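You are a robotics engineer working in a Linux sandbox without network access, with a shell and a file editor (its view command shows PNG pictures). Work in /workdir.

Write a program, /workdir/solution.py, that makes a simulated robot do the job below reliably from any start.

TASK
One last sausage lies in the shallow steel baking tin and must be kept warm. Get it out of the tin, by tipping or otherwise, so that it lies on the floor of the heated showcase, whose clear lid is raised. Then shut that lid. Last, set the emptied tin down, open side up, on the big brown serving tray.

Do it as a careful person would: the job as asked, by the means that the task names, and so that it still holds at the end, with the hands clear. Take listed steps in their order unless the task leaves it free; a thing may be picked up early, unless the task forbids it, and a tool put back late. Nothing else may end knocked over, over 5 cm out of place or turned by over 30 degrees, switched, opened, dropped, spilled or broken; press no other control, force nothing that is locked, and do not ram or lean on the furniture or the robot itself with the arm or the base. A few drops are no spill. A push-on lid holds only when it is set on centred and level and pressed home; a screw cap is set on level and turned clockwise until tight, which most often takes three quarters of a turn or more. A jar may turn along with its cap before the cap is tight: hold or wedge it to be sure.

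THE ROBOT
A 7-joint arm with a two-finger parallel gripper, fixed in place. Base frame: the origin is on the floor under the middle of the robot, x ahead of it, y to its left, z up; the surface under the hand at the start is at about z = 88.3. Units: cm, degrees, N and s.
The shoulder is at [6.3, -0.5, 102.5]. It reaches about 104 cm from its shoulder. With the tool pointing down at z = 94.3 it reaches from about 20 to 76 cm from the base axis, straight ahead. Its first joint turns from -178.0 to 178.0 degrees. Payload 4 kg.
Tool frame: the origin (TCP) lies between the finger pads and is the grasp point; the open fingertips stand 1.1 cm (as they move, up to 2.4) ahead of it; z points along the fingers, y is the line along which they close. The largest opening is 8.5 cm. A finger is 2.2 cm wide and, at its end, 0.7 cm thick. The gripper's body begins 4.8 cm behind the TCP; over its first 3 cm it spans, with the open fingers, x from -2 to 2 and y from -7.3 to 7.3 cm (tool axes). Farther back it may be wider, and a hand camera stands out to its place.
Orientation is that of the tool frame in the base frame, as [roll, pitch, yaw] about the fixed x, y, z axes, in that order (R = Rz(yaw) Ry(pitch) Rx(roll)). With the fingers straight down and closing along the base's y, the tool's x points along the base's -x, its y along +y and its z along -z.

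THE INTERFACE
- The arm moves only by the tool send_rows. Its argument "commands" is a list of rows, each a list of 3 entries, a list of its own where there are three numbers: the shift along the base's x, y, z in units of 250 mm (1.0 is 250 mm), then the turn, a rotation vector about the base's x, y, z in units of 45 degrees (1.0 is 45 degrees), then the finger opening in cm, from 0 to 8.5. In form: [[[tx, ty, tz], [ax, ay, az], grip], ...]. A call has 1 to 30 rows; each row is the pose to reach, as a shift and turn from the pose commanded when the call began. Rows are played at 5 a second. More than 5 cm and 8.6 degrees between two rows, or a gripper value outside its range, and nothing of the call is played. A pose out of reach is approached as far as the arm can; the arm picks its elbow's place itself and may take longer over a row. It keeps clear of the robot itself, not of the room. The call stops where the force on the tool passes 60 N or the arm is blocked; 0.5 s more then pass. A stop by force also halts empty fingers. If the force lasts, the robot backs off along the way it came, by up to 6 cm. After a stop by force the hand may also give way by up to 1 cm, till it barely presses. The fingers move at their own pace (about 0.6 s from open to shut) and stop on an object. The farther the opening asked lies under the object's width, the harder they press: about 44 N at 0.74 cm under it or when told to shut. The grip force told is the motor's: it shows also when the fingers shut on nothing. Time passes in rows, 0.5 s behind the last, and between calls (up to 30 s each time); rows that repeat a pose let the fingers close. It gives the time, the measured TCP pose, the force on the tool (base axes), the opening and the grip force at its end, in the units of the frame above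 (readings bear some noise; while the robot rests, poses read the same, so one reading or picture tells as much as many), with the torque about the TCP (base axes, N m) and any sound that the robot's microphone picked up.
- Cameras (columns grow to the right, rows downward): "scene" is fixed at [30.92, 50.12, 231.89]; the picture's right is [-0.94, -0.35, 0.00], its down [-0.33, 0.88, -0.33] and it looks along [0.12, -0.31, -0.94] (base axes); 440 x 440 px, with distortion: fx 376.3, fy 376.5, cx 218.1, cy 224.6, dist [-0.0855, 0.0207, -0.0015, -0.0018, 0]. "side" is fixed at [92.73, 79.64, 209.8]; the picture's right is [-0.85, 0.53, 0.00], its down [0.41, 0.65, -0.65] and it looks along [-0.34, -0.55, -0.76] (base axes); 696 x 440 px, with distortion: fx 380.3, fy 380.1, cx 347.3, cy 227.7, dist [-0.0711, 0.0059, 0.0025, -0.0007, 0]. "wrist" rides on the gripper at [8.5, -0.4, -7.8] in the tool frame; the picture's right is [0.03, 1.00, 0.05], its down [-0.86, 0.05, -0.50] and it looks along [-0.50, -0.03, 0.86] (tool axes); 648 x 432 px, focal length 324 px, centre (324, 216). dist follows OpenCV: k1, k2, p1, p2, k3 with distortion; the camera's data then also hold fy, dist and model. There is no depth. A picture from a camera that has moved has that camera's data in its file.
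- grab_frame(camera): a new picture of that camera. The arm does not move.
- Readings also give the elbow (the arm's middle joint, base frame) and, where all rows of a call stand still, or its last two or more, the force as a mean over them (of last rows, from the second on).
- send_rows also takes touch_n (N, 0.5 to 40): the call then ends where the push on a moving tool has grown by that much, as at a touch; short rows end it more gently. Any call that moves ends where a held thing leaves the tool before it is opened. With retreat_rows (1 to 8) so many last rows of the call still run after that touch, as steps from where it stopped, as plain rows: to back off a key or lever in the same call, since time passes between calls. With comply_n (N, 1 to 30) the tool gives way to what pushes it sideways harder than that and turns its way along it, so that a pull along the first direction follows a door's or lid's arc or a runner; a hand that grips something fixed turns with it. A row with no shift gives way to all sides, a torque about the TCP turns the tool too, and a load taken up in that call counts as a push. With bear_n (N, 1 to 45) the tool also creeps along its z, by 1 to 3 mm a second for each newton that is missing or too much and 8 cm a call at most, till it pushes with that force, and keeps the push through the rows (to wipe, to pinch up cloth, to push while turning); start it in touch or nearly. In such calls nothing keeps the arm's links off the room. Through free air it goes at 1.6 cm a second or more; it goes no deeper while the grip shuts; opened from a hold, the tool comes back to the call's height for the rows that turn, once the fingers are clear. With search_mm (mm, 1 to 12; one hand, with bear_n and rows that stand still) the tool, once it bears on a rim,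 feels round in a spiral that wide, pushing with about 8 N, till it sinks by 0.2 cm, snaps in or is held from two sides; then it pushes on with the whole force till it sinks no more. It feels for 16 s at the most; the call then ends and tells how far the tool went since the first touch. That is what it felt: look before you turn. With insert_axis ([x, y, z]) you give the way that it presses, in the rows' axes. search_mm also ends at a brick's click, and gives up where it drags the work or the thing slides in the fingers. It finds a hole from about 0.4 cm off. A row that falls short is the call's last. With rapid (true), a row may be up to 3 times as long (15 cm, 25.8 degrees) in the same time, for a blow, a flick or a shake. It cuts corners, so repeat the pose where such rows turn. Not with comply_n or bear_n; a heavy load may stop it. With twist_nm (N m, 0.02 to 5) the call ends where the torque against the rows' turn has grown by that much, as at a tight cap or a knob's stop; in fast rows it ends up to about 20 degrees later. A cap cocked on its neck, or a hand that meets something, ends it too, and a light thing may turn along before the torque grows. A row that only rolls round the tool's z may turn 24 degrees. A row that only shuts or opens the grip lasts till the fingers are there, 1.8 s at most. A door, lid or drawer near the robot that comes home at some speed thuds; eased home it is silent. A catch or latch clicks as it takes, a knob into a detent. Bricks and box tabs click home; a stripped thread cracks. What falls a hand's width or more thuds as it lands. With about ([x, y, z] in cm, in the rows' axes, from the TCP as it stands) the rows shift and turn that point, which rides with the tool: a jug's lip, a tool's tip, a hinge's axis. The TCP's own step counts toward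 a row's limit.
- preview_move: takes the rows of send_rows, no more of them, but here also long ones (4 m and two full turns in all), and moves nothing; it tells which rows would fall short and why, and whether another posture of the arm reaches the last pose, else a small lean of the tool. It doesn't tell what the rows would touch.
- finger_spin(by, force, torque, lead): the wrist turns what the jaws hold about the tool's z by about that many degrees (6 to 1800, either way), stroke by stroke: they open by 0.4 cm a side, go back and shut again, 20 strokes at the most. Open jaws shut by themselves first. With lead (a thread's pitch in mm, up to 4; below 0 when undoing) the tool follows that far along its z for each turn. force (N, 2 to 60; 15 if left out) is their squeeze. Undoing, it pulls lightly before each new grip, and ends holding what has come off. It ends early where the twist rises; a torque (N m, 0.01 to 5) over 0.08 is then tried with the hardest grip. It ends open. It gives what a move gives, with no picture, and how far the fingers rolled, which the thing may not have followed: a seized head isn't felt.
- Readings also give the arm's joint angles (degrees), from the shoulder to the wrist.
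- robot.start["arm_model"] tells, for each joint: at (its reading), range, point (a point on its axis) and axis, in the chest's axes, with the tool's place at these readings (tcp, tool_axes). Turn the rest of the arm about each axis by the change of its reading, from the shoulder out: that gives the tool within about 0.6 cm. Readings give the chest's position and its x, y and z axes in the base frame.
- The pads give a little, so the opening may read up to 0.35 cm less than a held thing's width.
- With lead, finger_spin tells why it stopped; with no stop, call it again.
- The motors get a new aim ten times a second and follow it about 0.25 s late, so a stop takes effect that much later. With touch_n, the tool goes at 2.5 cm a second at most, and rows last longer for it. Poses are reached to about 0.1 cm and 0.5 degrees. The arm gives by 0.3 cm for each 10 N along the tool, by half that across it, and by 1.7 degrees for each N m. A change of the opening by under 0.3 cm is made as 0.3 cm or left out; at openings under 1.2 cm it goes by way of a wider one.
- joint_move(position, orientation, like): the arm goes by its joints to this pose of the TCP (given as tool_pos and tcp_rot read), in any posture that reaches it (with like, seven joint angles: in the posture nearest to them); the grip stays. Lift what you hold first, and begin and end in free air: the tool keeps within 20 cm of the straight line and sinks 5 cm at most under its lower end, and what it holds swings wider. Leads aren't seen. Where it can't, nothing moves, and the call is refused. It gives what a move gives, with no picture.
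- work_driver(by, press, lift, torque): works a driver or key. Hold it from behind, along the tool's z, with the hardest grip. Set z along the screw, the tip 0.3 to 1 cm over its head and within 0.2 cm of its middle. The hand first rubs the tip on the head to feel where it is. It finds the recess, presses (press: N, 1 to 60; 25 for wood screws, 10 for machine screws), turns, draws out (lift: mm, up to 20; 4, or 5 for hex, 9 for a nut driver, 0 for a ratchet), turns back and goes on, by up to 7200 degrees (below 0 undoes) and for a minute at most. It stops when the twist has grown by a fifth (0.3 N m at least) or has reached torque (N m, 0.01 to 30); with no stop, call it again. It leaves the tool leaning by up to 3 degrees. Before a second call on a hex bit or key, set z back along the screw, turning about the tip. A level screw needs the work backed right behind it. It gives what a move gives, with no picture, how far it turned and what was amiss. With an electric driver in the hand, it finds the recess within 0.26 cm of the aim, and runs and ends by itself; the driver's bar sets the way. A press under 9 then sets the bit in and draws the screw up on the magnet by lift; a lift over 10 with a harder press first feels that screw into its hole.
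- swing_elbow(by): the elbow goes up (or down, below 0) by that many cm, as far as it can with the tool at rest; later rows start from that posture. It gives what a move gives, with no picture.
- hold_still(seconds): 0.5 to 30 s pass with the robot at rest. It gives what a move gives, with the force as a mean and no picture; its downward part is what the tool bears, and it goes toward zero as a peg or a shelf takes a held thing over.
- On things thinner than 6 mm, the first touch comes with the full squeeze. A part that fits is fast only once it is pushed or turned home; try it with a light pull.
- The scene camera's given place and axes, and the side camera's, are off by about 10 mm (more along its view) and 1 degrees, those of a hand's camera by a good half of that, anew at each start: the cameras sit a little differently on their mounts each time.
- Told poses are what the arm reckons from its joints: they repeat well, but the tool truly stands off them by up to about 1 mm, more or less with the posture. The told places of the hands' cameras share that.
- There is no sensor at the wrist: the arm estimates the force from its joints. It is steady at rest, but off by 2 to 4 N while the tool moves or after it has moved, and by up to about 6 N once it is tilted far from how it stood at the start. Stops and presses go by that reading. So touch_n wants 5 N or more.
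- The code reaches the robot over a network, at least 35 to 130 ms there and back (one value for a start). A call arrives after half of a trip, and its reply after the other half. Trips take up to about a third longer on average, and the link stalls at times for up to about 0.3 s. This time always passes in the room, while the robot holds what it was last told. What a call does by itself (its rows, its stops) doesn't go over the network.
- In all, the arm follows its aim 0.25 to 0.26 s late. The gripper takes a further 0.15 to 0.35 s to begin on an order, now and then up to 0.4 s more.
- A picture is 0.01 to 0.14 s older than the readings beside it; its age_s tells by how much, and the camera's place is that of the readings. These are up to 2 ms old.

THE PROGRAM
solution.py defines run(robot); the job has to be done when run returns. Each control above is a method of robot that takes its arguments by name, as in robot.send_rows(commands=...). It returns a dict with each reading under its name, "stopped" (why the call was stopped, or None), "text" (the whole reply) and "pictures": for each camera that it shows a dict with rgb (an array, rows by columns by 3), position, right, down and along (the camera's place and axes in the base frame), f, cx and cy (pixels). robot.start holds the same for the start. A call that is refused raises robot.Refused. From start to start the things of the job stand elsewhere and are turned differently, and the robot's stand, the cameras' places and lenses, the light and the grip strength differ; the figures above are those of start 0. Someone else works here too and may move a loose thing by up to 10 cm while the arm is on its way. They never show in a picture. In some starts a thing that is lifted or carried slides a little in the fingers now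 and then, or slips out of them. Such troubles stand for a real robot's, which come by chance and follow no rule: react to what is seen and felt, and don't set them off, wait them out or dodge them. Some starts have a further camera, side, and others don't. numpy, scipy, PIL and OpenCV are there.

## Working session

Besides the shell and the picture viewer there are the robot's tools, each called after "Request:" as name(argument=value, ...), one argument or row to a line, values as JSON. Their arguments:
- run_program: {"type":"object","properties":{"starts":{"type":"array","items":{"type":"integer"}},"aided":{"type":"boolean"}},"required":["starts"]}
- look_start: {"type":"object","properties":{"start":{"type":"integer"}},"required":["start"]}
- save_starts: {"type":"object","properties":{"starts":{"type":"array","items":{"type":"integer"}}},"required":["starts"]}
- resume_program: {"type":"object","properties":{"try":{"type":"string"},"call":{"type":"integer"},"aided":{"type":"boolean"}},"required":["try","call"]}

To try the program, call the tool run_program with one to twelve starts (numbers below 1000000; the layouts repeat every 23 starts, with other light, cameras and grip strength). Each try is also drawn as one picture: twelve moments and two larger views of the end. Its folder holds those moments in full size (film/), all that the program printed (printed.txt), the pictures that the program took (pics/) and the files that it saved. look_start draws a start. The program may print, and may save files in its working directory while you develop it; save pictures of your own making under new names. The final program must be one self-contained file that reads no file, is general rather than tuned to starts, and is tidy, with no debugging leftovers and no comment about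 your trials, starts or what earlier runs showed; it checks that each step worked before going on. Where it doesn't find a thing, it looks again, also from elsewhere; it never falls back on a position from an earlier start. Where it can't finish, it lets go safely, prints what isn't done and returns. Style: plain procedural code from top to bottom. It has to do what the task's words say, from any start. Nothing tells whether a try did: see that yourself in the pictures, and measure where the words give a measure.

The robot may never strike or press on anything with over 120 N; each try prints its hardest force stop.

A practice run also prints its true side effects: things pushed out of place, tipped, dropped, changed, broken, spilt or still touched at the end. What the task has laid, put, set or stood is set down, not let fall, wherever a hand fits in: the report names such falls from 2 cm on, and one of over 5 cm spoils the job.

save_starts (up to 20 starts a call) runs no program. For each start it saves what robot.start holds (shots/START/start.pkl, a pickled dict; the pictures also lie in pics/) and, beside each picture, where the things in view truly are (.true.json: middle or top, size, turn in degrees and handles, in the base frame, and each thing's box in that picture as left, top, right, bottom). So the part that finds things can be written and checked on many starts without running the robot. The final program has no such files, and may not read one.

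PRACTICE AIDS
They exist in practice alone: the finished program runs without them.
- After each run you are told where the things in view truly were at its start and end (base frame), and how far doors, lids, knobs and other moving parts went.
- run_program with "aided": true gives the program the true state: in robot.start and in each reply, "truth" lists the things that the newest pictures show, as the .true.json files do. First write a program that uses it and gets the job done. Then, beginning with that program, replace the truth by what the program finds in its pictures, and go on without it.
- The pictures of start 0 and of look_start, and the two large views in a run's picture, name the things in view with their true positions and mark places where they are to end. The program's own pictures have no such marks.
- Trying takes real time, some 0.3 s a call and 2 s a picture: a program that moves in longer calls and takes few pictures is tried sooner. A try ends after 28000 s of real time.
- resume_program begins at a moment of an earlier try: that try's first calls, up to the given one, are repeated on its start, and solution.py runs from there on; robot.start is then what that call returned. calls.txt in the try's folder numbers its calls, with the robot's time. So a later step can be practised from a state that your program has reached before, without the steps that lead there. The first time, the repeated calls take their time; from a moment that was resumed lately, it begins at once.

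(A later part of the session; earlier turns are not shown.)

View /workdir/dev/out/m.png

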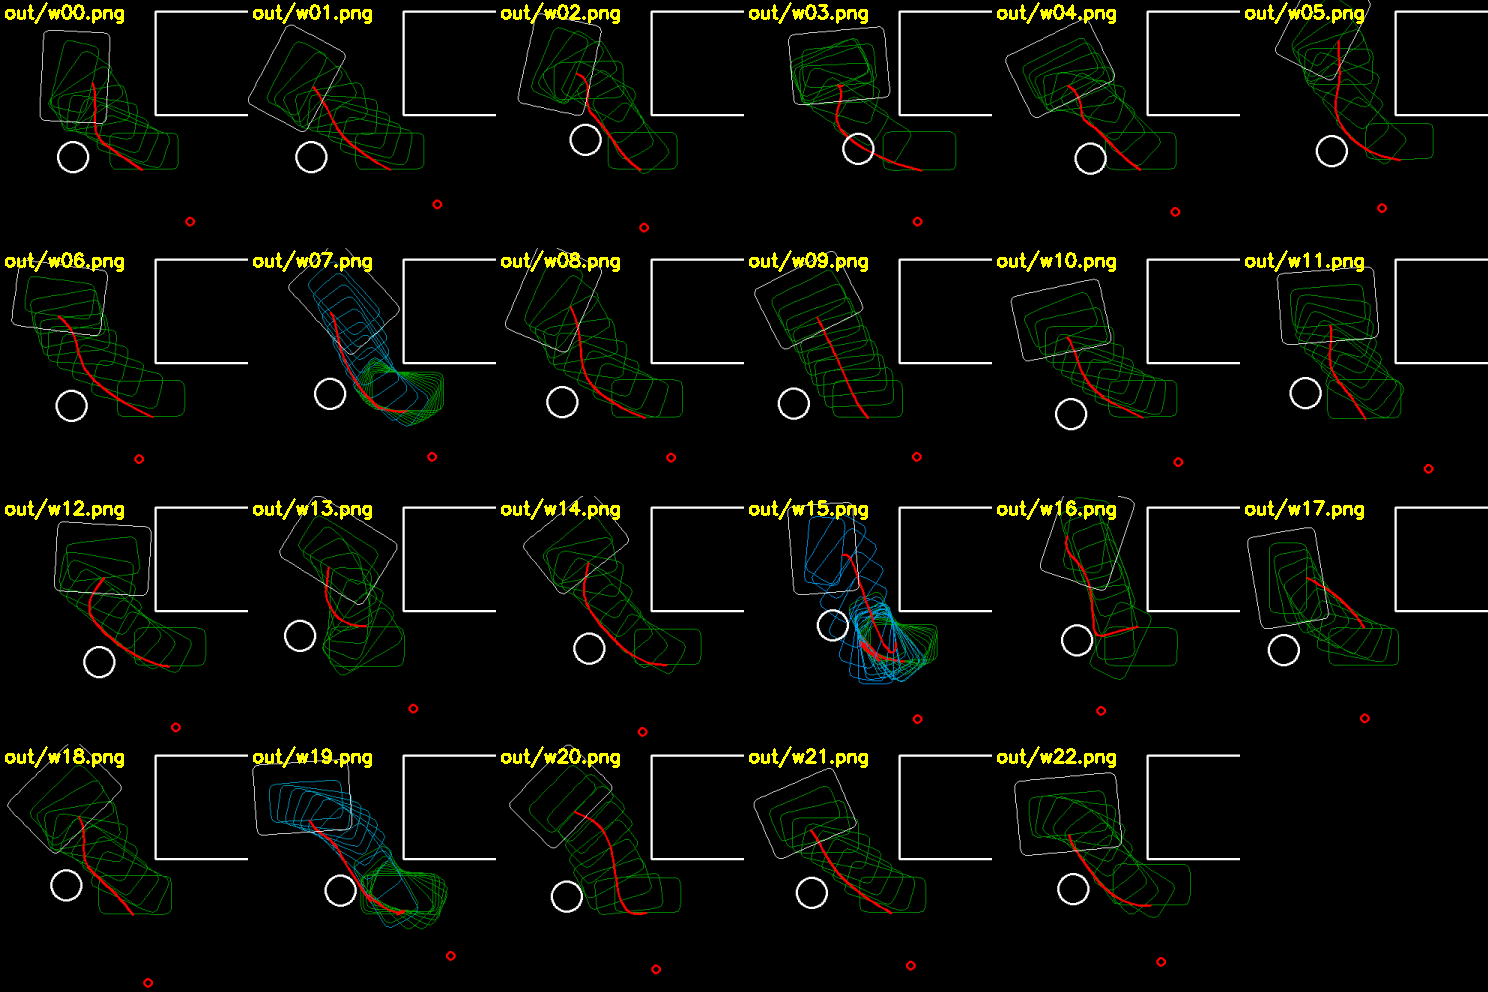

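```bash
cd /workdir/dev && ls && wc src/* && cat mk.sh && cat src/1_head.py src/2_vision.py
```

```text
E.pkl
b1.py
bowls.pkl
common.py
e0.npy
e1.py
e2.py
e3.py
e4.py
e5.py
e6.py
f1.py
f2.py
f3.py
f4.py
h1.py
j1.py
l1.py
lg.sh
lib0.py
mk.sh
montage.py
o2.py
ortho.py
out
p1.py
p2.py
p3.py
p4.py
snaps.py
src
t1.py
t2.py
t3.py
t4.py
vis0.py
  198  1073  7806 src/1_head.py
  230  1470 11354 src/2_vision.py
  192  1210  9439 src/3_motion.py
  520  2843 23461 src/4_steps.py
   62   382  2855 src/9_debug.py
 1202  6978 54915 total
#!/bin/sh
cd /workdir/dev/src
if [ "$1" = final ]; then cat 1_head.py 2_vision.py 3_motion.py 4_steps.py > /workdir/solution.py
else cat 1_head.py 2_vision.py 3_motion.py 4_steps.py 9_debug.py $1 > /workdir/solution.py; fi
python3 -m pyflakes /workdir/solution.py 2>/dev/null; python3 -c "import ast;ast.parse(open('/workdir/solution.py').read())"; wc -l /workdir/solution.py
"""Lay the sausage in the heated showcase, shut the lid and set the tin on the serving tray.

Lengths are in cm, angles in degrees. A "pose" is a pair (position, rotation matrix). A "fit" is
the vector [x, y, z, roll, pitch, yaw, scale] that puts the outline of a thing where it is seen.
The showcase's own frame lies on its floor, x towards its back wall and y to the left.
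"""
from contextlib import suppress
from itertools import product
from types import SimpleNamespace

import cv2
import numpy as np
from scipy.ndimage import map_coordinates
from scipy.optimize import least_squares
from scipy.spatial.transform import Rotation

UP = np.array([0.0, 0.0, 1.0])
RANDOM = np.random.default_rng(1)

UPPER_ARM, FOREARM, WRIST_TO_TCP = 42.1, 31.4, 31.0
WRIST_NEAREST, WRIST_FARTHEST = 25.8, 72.4          # from the shoulder
CAMERA_PLACE, CAMERA_ALONG = np.array([8.5, 0, -7.8]), np.array([-0.5, 0, 0.866])  # in tool axes
CARRY_HEIGHT = 8.0

COUNTER_ABOUT = 88.3                                # where the search for its height begins
FLOOR_HEIGHT = 8.5                                  # the showcase's floor over the counter
HINGE = np.array([11.2, 0.0, 36.4])
HANDLE = np.array([-34.23, 0.0, -19.45])            # from the hinge, with the lid shut
LID_PROFILE = np.array([(0, 0), (-11, -1.8), (-21.3, -7), (-28.8, -14.6), (-32, -22.8)])
CASE_BOXES = np.array([
    [(-21, -31, -8.5), (25, 31, 0)],                # base
    [(-24.5, -24, -5.5), (-21, -20, -1.5)],         # heat dial
    [(-21, -31, 0), (-19.6, 31, 12.6)],             # front glass
    [(-21, 29.5, 0), (-11, 31.6, 24)],              # side panes
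    [(-11, 29.5, 0), (25, 31.6, 36.5)],
    [(-21, -31.6, 0), (-11, -29.5, 24)],
    [(-11, -31.6, 0), (25, -29.5, 36.5)],
    [(10.5, -31, 34.5), (25, 31, 37)],              # roof
    [(24, -31, 0), (25, 31, 36)]])                  # back wall

TIN_HALF, TIN_HEIGHT = np.array([8.05, 15.2]), 1.4  # at scale 1
TIN_WALL_LEAN, TIN_SAG = 20, 4                      # slope of its wall; droop in the fingers
TRAY_HALF, TRAY_HEIGHT = np.array([14.8, 20.1]), 1.8
TRAY_FLOOR, TRAY_BORDER = 0.7, 2.2
BOWL_RADIUS, BOWL_HEIGHT = 6.6, 5.5


class Setback(Exception):
    """A step did not go as it should."""


# ---------------------------------------------------------------- geometry

def unit(v):
    return v / np.maximum(np.linalg.norm(v, axis=-1, keepdims=True), 1e-9)


def wrap(angle):
    return (angle + 180) % 360 - 180


def turn(x=0.0, y=0.0, z=0.0):
    """Rotation matrix of a rotation vector."""
    return Rotation.from_rotvec([x, y, z], degrees=True).as_matrix()


def about_upright(angles):
    return Rotation.from_rotvec(np.outer(angles, UP), degrees=True)


def turn_between(first, second):
    return Rotation.from_matrix(second @ first.T).as_rotvec(degrees=True)


def hand(heading, lean, roll=0.0, sway=0.0):
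    """Tool axes for fingers that lean from straight down towards heading and sway to its left.

    With no roll the camera is on the side of the heading and the fingers close across it.
    """
    return turn(z=heading) @ turn(y=-lean) @ turn(x=180 + sway) @ turn(z=roll)


def pose_of(fit):
    return fit[:3], Rotation.from_euler("xyz", fit[3:6], degrees=True).as_matrix()


def to_base(fit, points):
    p, R = pose_of(fit)
    return np.asarray(points, float) @ R.T + p


def to_own(fit, points):
    p, R = pose_of(fit)
    return (points - p) @ R


def bearing(job, point):
    """Direction of a point, or of many, as seen from the shoulder."""
    d = point - job.shoulder
    return np.degrees(np.arctan2(d[..., 1], d[..., 0]))


def around(job, direction, radius, height):
    """The point in that direction from the shoulder, so far out and so high over the counter."""
    return turn(z=direction) @ [radius, 0, 0] + [*job.shoulder[:2], job.counter + height]


def in_case(job, point):
    """Whether a point is straight over the showcase's floor."""
    return bool((abs(to_own(job.case, point)[:2] - [2, 0]) < [22, 30]).all())


def surface_under(job, point):
    return np.array([*point[:2], job.case[2] if in_case(job, point) else job.counter])


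def lid_fit(job, angle):
    return np.array([*to_base(job.case, HINGE), 0, angle, job.case[5], 1])


def fingertip(gap):
    """How far the fingertips stand ahead of the TCP."""
    return 2.4 - 1.3 * (gap / 8.5) ** 3


def finger_balls(gap):
    """Balls (x, y, z, radius) that fill both fingers, in tool axes."""
    y, z = gap / 2, fingertip(gap)
    one = np.array([(-0.6, y + 0.4, z - 0.5, 0.6), (0.6, y + 0.4, z - 0.5, 0.6),
                    (0, y + 0.6, z - 1.7, 1.2), (0, y + 0.9, z - 3.3, 1.5), (0, y + 1.4, z - 5.2, 2.0),
                    (0, 0.6 * y + 2.8, -5.8, 2.3), (0, 0.5 * y + 1, -5.8, 2.2)])
    return np.vstack([one, one * [1, -1, 1, 1]])


def hand_balls(gap):
    """Balls that fill the fingers, the wrist and the hand camera."""
    wrist = [(0, 0, z, 4.2) for z in (-9, -13, -17, -21, -25)] + [(0, 0, -WRIST_TO_TCP, 5.8)]
    camera = [(8.2, 0, -9, 3.2), (5, -2.5, -17, 3.2), (5, 2.5, -17, 3.2)]
    return np.vstack([finger_balls(gap), wrist, camera])


# ---------------------------------------------------------------- outlines of the things

def edge(corners, sided=False, spacing=2.0, radius=0.0):
    """Rows (point, direction, radius, sided) along a line. A sided edge is brighter on its left."""
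    corners = np.array(corners, float)
    rows = []
    for a, b in zip(corners, corners[1:]):
        count = max(1, round(np.linalg.norm(b - a) / spacing))
        rows += [[*(a + (b - a) * (k + 0.5) / count), *unit(b - a), radius, sided] for k in range(count)]
    return np.array(rows)


def dark_bar(ends, radius, spacing):
    return np.vstack([edge(ends, True, spacing, radius), edge(ends[::-1], True, spacing, radius)])


def rounded_rim(half, radius, height):
    """The corners of a rounded rectangle, clockwise as seen from above."""
    points = []
    for quarter, signs in enumerate([(1, 1), (-1, 1), (-1, -1), (1, -1)]):
        for angle in np.radians(90 * quarter + np.linspace(0, 90, 5)):
            points.append([*((half - radius) * signs + radius * np.array([np.cos(angle), np.sin(angle)])),
                           height])
    return (points + points[:1])[::-1]


def front_panel(left, right, low, high):
    """The corners of a rectangle on the showcase's front, anticlockwise."""
    return [(-21, left, low), (-21, right, low), (-21, right, high), (-21, left, high), (-21, left, low)]


CASE_SHARP = np.vstack([
    edge(front_panel(31, -31, -7, 0), True, 2.5),
    edge(front_panel(-4.57, -11.43, -4.86, -2.14)[::-1], True, 1.4),            # clock display
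    edge([(24, 31, 30), (24, 31, 0), (24, -31, 0), (24, -31, 30)], True, 3.5),  # back wall
    *[dark_bar([(-18, y, 13.7), (8, y, 32.3)], 0.86, 2.5) for y in (-30.7, 30.7)]])
CASE_WHOLE = np.vstack([
    CASE_SHARP,
    *[edge([(25, 31, z), (-21, 31, z)], spacing=4) for z in (-7, 0)],
    edge([(-20.5, 31, 12), (-20.5, -31, 12)], spacing=4),
    edge([(11, 31, 36), (25, 31, 36), (25, -31, 36), (11, -31, 36), (11, 31, 36)], spacing=5)])
LID = np.vstack([
    dark_bar([HANDLE + (0, -6.5, 0), HANDLE + (0, 6.5, 0)], 0.5, 1.0),
    *[dark_bar([HANDLE + (1.1, y, -0.45), HANDLE + (3, y, -1.2)], 0.5, 0.4) for y in (-8, 8)],
    *[edge([(x, y, z) for x, z in LID_PROFILE[1:]], spacing=2) for y in (-30, 30)]])
TIN = edge(rounded_rim(TIN_HALF, 2.6, TIN_HEIGHT), spacing=1.8)
TRAY = edge(rounded_rim(TRAY_HALF, 2.5, TRAY_HEIGHT), True)
BOWL = edge([(BOWL_RADIUS * np.cos(a), BOWL_RADIUS * np.sin(a), BOWL_HEIGHT)
             for a in np.linspace(0, 2 * np.pi, 33)])


def tin_balls(tin):
    """Balls along the rim of the tin with that fit, in the base frame."""
    rim = placed(TIN[::2], tin)[:, :3] - 0.7 * UP
    return np.column_stack([rim, np.full(len(rim), 0.8)])


# ---------------------------------------------------------------- pictures

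def camera_axes(picture):
    return np.array([picture["right"], picture["down"], picture["along"]], float).T


def remounted(picture, error):
    """The picture with its camera shifted and turned by error, in the camera's own axes."""
    axes = camera_axes(picture)
    right, down, along = (axes @ turn(*error[3:])).T
    return dict(picture, position=picture["position"] + axes @ error[:3], right=right, down=down, along=along)


def project(picture, points):
    """Pixels and depths of points."""
    x, y, depth = ((points - picture["position"]) @ camera_axes(picture)).T
    x, y = x / np.maximum(depth, 1), y / np.maximum(depth, 1)
    if picture.get("dist") is not None:
        k1, k2, p1, p2, k3 = picture["dist"]
        r = np.minimum(x * x + y * y, 2)
        gain = 1 + r * (k1 + r * (k2 + r * k3))
        x, y = (x * gain + 2 * p1 * x * y + p2 * (r + 2 * x * x),
                y * gain + 2 * p2 * x * y + p1 * (r + 2 * y * y))
    fx, fy = picture["f"], picture.get("fy") or picture["f"]
    return np.stack([picture["cx"] + fx * x, picture["cy"] + fy * y], -1), depth


def rays(picture, columns, rows):
    """Lines of sight of the hand camera's pixels."""
    x, y = (columns - picture["cx"]) / picture["f"], (rows - picture["cy"]) / picture["f"]
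    return unit(np.stack([x, y, np.ones_like(x)], -1) @ camera_axes(picture).T)


def in_view(picture, pixels, depth):
    height, width = picture["rgb"].shape[:2]
    seen = (depth > 3) & (pixels > 2).all(1) & (pixels < [width - 3, height - 3]).all(1)
    if "hidden" in picture:
        columns, rows = np.where(seen, pixels.T, 0).astype(int)
        seen &= ~picture["hidden"][rows, columns]
    return seen


def hidden_by(picture, pose, balls):
    """Mask of the pixels that balls, given in tool axes, cover."""
    height, width = picture["rgb"].shape[:2]
    rows, columns = np.mgrid[0:height:3, 0:width:3]
    centres = balls[:, :3] @ pose[1].T + pose[0] - picture["position"]
    ahead = np.maximum(rays(picture, columns, rows) @ centres.T, 0)
    covered = ((centres ** 2).sum(1) - ahead ** 2 < (balls[:, 3] + 0.5) ** 2).any(-1)
    return cv2.resize(covered.astype(np.uint8), (width, height)) > 0


def snapshot(job):
    """A picture of the hand camera, corrected for its mount, with the fingers masked."""
    picture = remounted(job.robot.grab_frame(camera="wrist")["pictures"]["wrist"], job.mount)
    picture["hidden"] = hidden_by(picture, (job.p, job.R), finger_balls(job.gap))
    return picture


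def placed(outline, fits):
    """The outline's rows in the base frame, for one fit after the other."""
    fits = np.atleast_2d(fits)
    back = Rotation.from_euler("xyz", fits[:, 3:6], degrees=True).inv().as_matrix()
    rows = np.tile(outline, (len(fits), 1, 1))
    rows[..., :3] = outline[:, :3] @ back * fits[:, 6, None, None] + fits[:, None, :3]
    rows[..., 3:6] = outline[:, 3:6] @ back
    return rows.reshape(-1, 8)


def drawn(picture, rows):
    """Pixels of placed rows, their normals to the left, and which of them are in view."""
    pixels, depth = project(picture, rows[:, :3])
    along = unit(project(picture, rows[:, :3] + 0.1 * rows[:, 3:6])[0] - pixels)
    normals = along[:, ::-1] * [1, -1]
    pixels = pixels + normals * (rows[:, 6] * picture["f"] / np.maximum(depth, 1))[:, None]
    return pixels, normals, in_view(picture, pixels, depth)


def edge_maps(picture, reach):
    """How clear an edge lies within reach of each pixel: 16 sided directions, then 8 plain ones."""
    grey = cv2.GaussianBlur(np.log(picture["rgb"].astype(np.float32).mean(2) + 25), (0, 0), 1.0)
    gx, gy = cv2.Sobel(grey, -1, 1, 0) / 8, cv2.Sobel(grey, -1, 0, 1) / 8
    maps = []
    for angle in np.arange(16) * np.pi / 8:
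        c, s = np.float32([np.cos(angle), np.sin(angle)])
        strength = np.maximum(0, gx * c + gy * s - 1.5 * abs(gy * c - gx * s)) ** 2
        maps.append(strength / (strength + 0.022 ** 2))
    maps += [np.maximum(maps[k], maps[k + 8]) for k in range(8)]
    disc = cv2.getStructuringElement(cv2.MORPH_ELLIPSE, (2 * reach + 1,) * 2)
    maps = [cv2.GaussianBlur(cv2.dilate(m, disc), (0, 0), 0.5 * reach + 0.3) for m in maps]
    return np.array([m - 0.7 * cv2.blur(m, (8 * reach + 21,) * 2) for m in maps])


def agreement(outline, pictures, fits, slack):
    """For each fit, how well the pictures show the outline to within slack: 0 not at all, 1 fully."""
    total, count = np.zeros(len(fits)), np.zeros(len(fits))
    for picture in pictures:
        distance = np.linalg.norm(placed(outline, fits[0])[:, :3].mean(0) - picture["position"])
        maps = edge_maps(picture, int(min(12, 0.6 * slack * picture["f"] / distance)))
        for start in range(0, len(fits), 1000):
            part = slice(start, start + 1000)
            rows = placed(outline, fits[part])
            pixels, normals, seen = drawn(picture, rows)
            direction = np.round(np.arctan2(normals[:, 1], normals[:, 0]) * 8 / np.pi).astype(int)
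            layer = np.where(rows[:, 7] > 0, direction % 16, 16 + direction % 8)
            u, v = np.where(seen, pixels.T, 0).round().astype(int)
            total[part] += (maps[layer, v, u] * seen).reshape(-1, len(outline)).mean(1)
            count[part] += seen.reshape(-1, len(outline)).mean(1)
    return total / np.maximum(count + 0.2, 1.1)


def search(outline, pictures, middle, span, allowed=None, budget=30000):
    """The best fit within middle +- span, from coarse to fine, and its agreement."""
    middle, span = np.array(middle, float), np.array(span, float)
    size = np.sqrt((outline[:, :3] ** 2).sum(1).mean())
    step = np.array([1, 1, 1, 57 / size, 57 / size, 57 / size, 1 / size])
    slack = 0.3
    while (cells := np.prod(np.maximum(1, 2 * span / (step * slack)))) > budget:
        slack *= 1.2
    fits = middle + span * RANDOM.uniform(-1, 1, (int(min(budget, 200 + 4 * cells)), 7))
    keep = 300
    while True:
        if allowed:
            fits = fits[allowed(fits)]
        if not len(fits):
            return middle, 0.0
        scores = agreement(outline, pictures, fits, slack)
        fits = fits[np.argsort(-scores)]
        if slack < 0.15:
            return fits[0], scores.max()
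        distinct = np.unique(np.round(fits / (1.5 * step * slack)), axis=0, return_index=True)[1]
        fits = fits[np.sort(distinct)][:keep]
        nearby = np.repeat(fits, 15, 0) + 0.45 * step * slack * RANDOM.normal(size=(15 * len(fits), 7))
        fits = np.clip(np.vstack([fits, nearby]), middle - span, middle + span)
        slack, keep = 0.65 * slack, max(40, int(0.6 * keep))


def nearest_edges(picture, rows, reach):
    """For placed sided rows, the strongest edge within reach pixels across each."""
    grey = cv2.GaussianBlur(picture["rgb"].astype(np.float32).mean(2), (0, 0), 0.8)
    pixels, normals, seen = drawn(picture, rows)
    offsets = np.arange(-reach - 1, reach + 1.01, 0.25)
    line = pixels[:, None] + normals[:, None] * offsets[:, None]
    profile = map_coordinates(grey, [line[..., 1], line[..., 0]], order=1, mode="nearest")
    rise = profile[:, 8:] - profile[:, :-8]
    best = rise.argmax(1)
    seen &= (rise.max(1) > 4) & (best > 0) & (best < rise.shape[1] - 1)
    return pixels + normals * offsets[best + 4, None], normals, seen


def fit_case_and_mount(pictures, case):
    """The showcase's exact fit and the error of the hand camera's mount, from several views."""
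    def unpack(x):
        return case + [*x[6:9], 0, 0, x[9], 0], x[:6]

    def views(x):
        fit, error = unpack(x)
        return [(remounted(picture, error), placed(CASE_SHARP, fit)) for picture in pictures]

    def misses(x):
        off = np.concatenate([((drawn(*view)[0] - pixels) * normals).sum(1)[seen]
                              for view, (pixels, normals, seen) in zip(views(x), edges)])
        return np.r_[np.sign(off) * np.sqrt(np.log1p((4 * off / reach) ** 2)), x[:6] / 0.6, x[6:] / 3]

    x = np.zeros(10)
    for reach in (16, 10, 6, 4, 3, 3):
        edges = [nearest_edges(*view, reach) for view in views(x)]
        x = least_squares(misses, x, max_nfev=15).x
    return unpack(x)


def sausage_in(job, picture):
    """The red patch of a sausage's size and shape in a picture of the hand camera, or None."""
    rgb = cv2.GaussianBlur(picture["rgb"].astype(np.float32), (0, 0), 1.0) + 8
    pale = ~picture["hidden"] & (rgb.min(2) > 0.7 * rgb.max(2)) & (rgb.min(2) > 60)
    if pale.any():
        rgb /= np.median(rgb[pale], axis=0)
    red = (rgb[..., 0] > 0.46 * rgb.sum(2)) & ~picture["hidden"]
    red = cv2.morphologyEx(red.astype(np.uint8), cv2.MORPH_OPEN, np.ones((3, 3), np.uint8))
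    count, labels, stats, _ = cv2.connectedComponentsWithStats(red)
    found = []
    for label in 1 + np.flatnonzero(stats[1:, cv2.CC_STAT_AREA] > 60):
        patch = labels == label
        rows, columns = np.nonzero(patch)
        sight = rays(picture, columns, rows)
        if sight[:, 2].max() > -0.3:
            continue
        for inside, surface in ((True, job.case[2]), (False, job.counter + 0.2)):
            points = picture["position"] + sight * ((surface + 1.1 - picture["position"][2]) / sight[:, 2:])
            if in_case(job, points.mean(0)):
                break
        spread, axes = np.linalg.eigh(np.cov(points[:, :2].T))
        width, length = np.sqrt(12 * spread)
        ring = (cv2.dilate(patch.astype(np.uint8), np.ones((17, 17), np.uint8)) > 0) & ~patch
        on_grey = (rgb[ring][:, 0] < 0.39 * rgb[ring].sum(1)).mean()
        oddness = abs(length - 9.1) / 3.2 + abs(width - 2.1) / 1.4 + 2 * max(0, 0.85 - on_grey)
        if oddness < 1 and np.linalg.norm(points.mean(0) - job.shoulder) < 100:
            found.append(SimpleNamespace(middle=points.mean(0), width=width, inside=inside, oddness=oddness,
                                         heading=np.degrees(np.arctan2(axes[1, 1], axes[0, 1]))))
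    return min(found, key=lambda sausage: sausage.oddness, default=None)


def tin_in(job, picture, spot):
    """The tin's fit near the spot, or None. Its floor is never as dark as the tray."""
    grey = cv2.blur(picture["rgb"][..., 1].astype(np.float32), (7, 7))
    dark = grey < 0.26 * np.percentile(grey, 85)
    floor = edge([(-4, -13, 0), (-4, 13, 0), (4, 13, 0), (4, -13, 0)], spacing=7)

    def bright_inside(fits):
        pixels, depth = project(picture, placed(floor, fits)[:, :3])
        seen = in_view(picture, pixels, depth)
        columns, rows = np.where(seen, pixels.T, 0).astype(int)
        return (seen & dark[rows, columns]).reshape(len(fits), -1).mean(1) < 0.3

    height = job.counter
    for _ in range(2):
        tin, score = search(TIN, [picture], [*spot[:2], height, 0, 0, 0, job.tray[6]],
                            [16, 16, 0, 0, 0, 95, 0.05], bright_inside)
        if height > job.counter or (abs(to_own(job.tray, tin[:3])[:2]) > TRAY_HALF * job.tray[6]).any():
            break
        height += TRAY_FLOOR
    return tin if score > 0.24 else None


def still_there(outline, picture, fit):
    """Whether the picture shows the thing as well at its known place as anywhere round it."""
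    here = search(outline, [picture], fit, [0.5, 0.5, 0.3, 0, 0, 1.5, 0])[1]
    return here > max(0.08, 0.93 * search(outline, [picture], fit, [11, 11, 0, 0, 0, 20, 0], budget=8000)[1])
```

```bash
cd /workdir/dev && cat src/3_motion.py
```

```text
# ---------------------------------------------------------------- planning

def course_of(job, poses):
    """Poses as rows (position, tilt about x and y, twist) between which the wrist need not unwind."""
    p = np.array([pose[0] for pose in poses])
    M = np.array([pose[1] for pose in poses]) * [1, -1, -1]
    twist = np.degrees(np.arctan2(M[:, 1, 0] - M[:, 0, 1], M[:, 0, 0] + M[:, 1, 1]))
    twist = bearing(job, p) + wrap(twist - bearing(job, p))
    tilt = Rotation.from_matrix(M) * about_upright(-twist)
    return np.column_stack([p, tilt.as_rotvec(degrees=True)[:, :2], twist])


def poses_of(course):
    tilt, twist = (Rotation.from_rotvec(course[:, 3:] * axes, degrees=True) for axes in (1 - UP, UP))
    return course[:, :3], (tilt * twist).as_matrix() * [1, -1, -1]


def wrist_and_elbow(job, p, R):
    """Where the wrist and the raised elbow are for each pose, seen from the shoulder."""
    wrist = p - WRIST_TO_TCP * R[..., 2] - job.shoulder
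    reach = np.linalg.norm(wrist, axis=1, keepdims=True)
    out = np.minimum((reach ** 2 + UPPER_ARM ** 2 - FOREARM ** 2) / (2 * reach), UPPER_ARM)
    up_and_back = UP - unit((p - job.shoulder) * (1 - UP))
    across = unit(np.cross(np.cross(wrist, up_and_back), wrist))
    return wrist, out * wrist / reach + np.sqrt(UPPER_ARM ** 2 - out ** 2) * across


def arm_slack(job, course):
    """For each row, about how many cm the arm keeps from its limits; below 0 it cannot get there."""
    p, R = poses_of(course)
    wrist, elbow = wrist_and_elbow(job, p, R)
    reach, forearm = np.linalg.norm(wrist, axis=1), unit(wrist - elbow)
    bend = np.degrees(np.arccos(np.clip((forearm * R[..., 2]).sum(1), -1, 1)))
    bend_axis = np.cross(forearm, R[..., 2]) + 0.3 * unit(np.cross(elbow, wrist))
    roll = np.degrees(np.arctan2((bend_axis * R[..., 0]).sum(1), -(bend_axis * R[..., 1]).sum(1)))
    roll = np.where((np.cross(forearm, R[..., 2]) * np.cross(elbow, wrist)).sum(1) > 0, abs(roll), 0)
    twist = abs(course[:, 5] - bearing(job, p))
    return np.min([reach - WRIST_NEAREST, WRIST_FARTHEST - reach,
                   (113 - bend) / 3, (143 - roll) / 7, (155 - twist) / 5], axis=0)


def from_segment(points, a, b):
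    share = np.clip((points - a) @ (b - a) / ((b - a) @ (b - a)), 0, 1)
    return np.linalg.norm(points - a - share[..., None] * (b - a), axis=-1)


def from_rectangle(points, half):
    """Distances from a rectangle round the origin, as seen from above; below 0 inside it."""
    beyond = abs(points[:, :2]) - half
    return np.linalg.norm(np.maximum(beyond, 0), axis=1) + np.minimum(beyond.max(1), 0)


def from_cylinder(points, middle, radius, top):
    outside = np.linalg.norm(points[..., :2] - middle[:2], axis=-1) - radius
    return np.maximum(outside, points[..., 2] - top)


def clearance(job, course, balls, lid=None):
    """For each row, how near the balls (in tool axes) and the forearm come to anything."""
    p, R = poses_of(course)
    wrist, elbow = wrist_and_elbow(job, p, R)
    forearm = job.shoulder + np.linspace(wrist, elbow, 5, axis=1)[:, 1:]
    points = np.concatenate([balls[:, :3] @ R.transpose(0, 2, 1) + p[:, None], forearm], axis=1)
    own = to_own(job.case, points)
    gaps = [points[..., 2] - job.counter, from_cylinder(points, job.shoulder, 7, job.shoulder[2] + 6)]
    if job.bowl is not None:
        gaps.append(from_cylinder(points, job.bowl, BOWL_RADIUS, job.counter + BOWL_HEIGHT))
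    for low, high in CASE_BOXES:
        beyond = own - np.clip(own, low, high)
        gaps.append(np.sqrt(np.einsum("ijk,ijk->ij", beyond, beyond)))
    angle = np.radians(np.reshape(job.lid if lid is None else lid, (-1, 1)))
    x, y, z = np.moveaxis(own - HINGE, -1, 0)
    section = np.stack([x * np.cos(angle) - z * np.sin(angle), x * np.sin(angle) + z * np.cos(angle)], -1)
    sheets = [(a, b, 30.5) for a, b in zip(LID_PROFILE, LID_PROFILE[1:])] + [(HANDLE[::2], LID_PROFILE[-1], 8.5)]
    gaps += [np.hypot(from_segment(section, a, b), np.maximum(abs(y) - half, 0)) - 0.5 for a, b, half in sheets]
    return (np.min(gaps, axis=0) - np.r_[balls[:, 3], 4.5, 4.5, 5, 6]).min(1)


def free_way(job, ends, freedom, balls, as_course=np.asarray, risk=None):
    """Rows from one end to the other that keep the balls clear and the arm within its limits.

    The straight line is bent, each column by its freedom. as_course turns such rows into the
    tool's course, and risk tells for each what else speaks against it.
    """
    t = np.linspace(0, 1, 25)[:, None]
    line = ends[0] + t * (ends[1] - ends[0])
    bulges = np.array([4, 6, 4]) * t ** [1, 2, 3] * (1 - t) ** [3, 2, 1]
    easing = 30 * np.hstack([t, 1 - t]) ** 2 - 0.1
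    gap_near_ends = (clearance(job, as_course(ends), balls) + easing).min(1)
    slack_near_ends = (arm_slack(job, as_course(ends)) + easing).min(1)

    def lack(lines, gap, slack):
        course = as_course(np.vstack(lines))
        gap = np.minimum(gap, gap_near_ends) - clearance(job, course, balls).reshape(len(lines), -1)
        slack = np.minimum(slack, slack_near_ends) - arm_slack(job, course).reshape(len(lines), -1)
        return np.maximum(gap, 0) + np.maximum(slack, 0)

    def cost(lines):
        length = np.sqrt(len(t) * ((np.diff(lines, axis=1) / np.maximum(freedom, 1)) ** 2).sum((1, 2)))
        risks = risk(np.vstack(lines)).reshape(len(lines), -1) if risk else 0
        return length + (5 * lack(lines, 3.5, 1.5) ** 2 + caution * risks).sum(1)

    if not risk and lack([line], 3, 1).max() == 0:
        return line
    for spread, caution in ((10, 1), (14, 0.4), (20, 0.1), (20, 0)):
        shapes = np.zeros((1, 3, len(freedom)))
        for _ in range(16):
            noise = spread * RANDOM.normal(size=(80, *shapes.shape[1:])) * freedom
            shapes = np.vstack([shapes, [shapes.mean(0)], shapes.mean(0) + noise])
            shapes, spread = shapes[np.argsort(cost(line + bulges @ shapes))[:10]], 0.85 * spread
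        if lack([line + bulges @ shapes[0]], 2, 0.5).max() < 0.5:
            return line + bulges @ shapes[0]
    raise Setback("found no free way")


def roomiest(job, options, balls, least, lid=None):
    """Of options, each with poses and a drawback, the best one whose poses all keep least cm clear."""
    course = course_of(job, [pose for option in options for pose in option.poses])
    if lid is not None:
        lid = np.tile(lid, len(options))
    gap = clearance(job, course, balls, lid).reshape(len(options), -1)
    slack = np.minimum(arm_slack(job, course), arm_slack(job, course - [*UP, 0, 0, 0])).reshape(gap.shape)
    cramped = (2 * np.maximum(0, least + 3 - gap).mean(1) + np.maximum(0, 1 - slack.min(1) / 3) ** 2 * 2
               + RANDOM.normal(size=len(options)) * 0.25 * job.setbacks)
    for option, extra in zip(options, cramped):
        option.drawback += extra
    possible = np.flatnonzero((gap.min(1) > least) & (slack.min(1) > 0))
    return min((options[k] for k in possible), key=lambda option: option.drawback, default=None)


# ---------------------------------------------------------------- moving

def note(job, reply):
    job.p = np.array(reply["tool_pos"], float)
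    job.R = Rotation.from_euler("xyz", reply["tcp_rot"], degrees=True).as_matrix()
    job.gap, job.squeeze, job.joints = reply["finger_gap"], reply["grasp_force"], reply["joint angles"]
    return reply.get("stopped")


def follow(job, course, step, **options):
    """Play a course in rows of at most step cm. Tells why it stopped early, or None."""
    lengths = np.linalg.norm(np.diff(course, axis=0).reshape(-1, 2, 3), axis=2) / [step, min(7, 3 * step)]
    along = np.r_[0, np.cumsum(lengths.max(1) + 1e-6)]
    marks = np.linspace(0, along[-1], int(along[-1]) + 2)[1:]
    rows = list(zip(*poses_of(np.column_stack([np.interp(marks, along, column) for column in course.T]))))
    for start in range(0, len(rows), 30):
        commands = [[((p - job.p) / 25).tolist(), (turn_between(job.R, R) / 45).tolist(), float(job.opening)]
                    for p, R in rows[start:start + 30]]
        stopped = note(job, job.robot.send_rows(commands=commands, **options))
        p, R = rows[start:start + 30][-1]
        if stopped:
            return stopped
        if np.linalg.norm(p - job.p) > 0.9 or np.linalg.norm(turn_between(job.R, R)) > 4:
            return "the arm fell short"
    return None


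def go(job, course, step):
    if stopped := follow(job, course, step):
        raise Setback(stopped)


def move(job, *poses, step=3.0):
    """Go straight through the poses."""
    go(job, course_of(job, [(job.p, job.R), *poses]), step)


def travel(job, goal, load=np.zeros((0, 4)), step=4.0):
    """Go to the goal by a free way; load is what the hand holds, as balls."""
    balls = np.vstack([hand_balls(max(job.gap, job.opening)), load])
    go(job, free_way(job, course_of(job, [(job.p, job.R), goal]), [1, 1, 1, 2, 2, 2], balls), step)


def feel(job, shift, force=6, step=0.3):
    """Shift the tool until it touches something. Tells whether it did."""
    course = course_of(job, [(job.p, job.R), (job.p + shift, job.R)])
    return bool(follow(job, course, step, touch_n=force))


def set_fingers(job, opening, rows=2):
    job.opening = opening
    note(job, job.robot.send_rows(commands=[[[0, 0, 0], [0, 0, 0], float(opening)]] * rows))


def raised(pose, height):
    return pose[0] + height * UP, pose[1]


def backed(pose, distance):
    return pose[0] - distance * pose[1][:, 2], pose[1]
```

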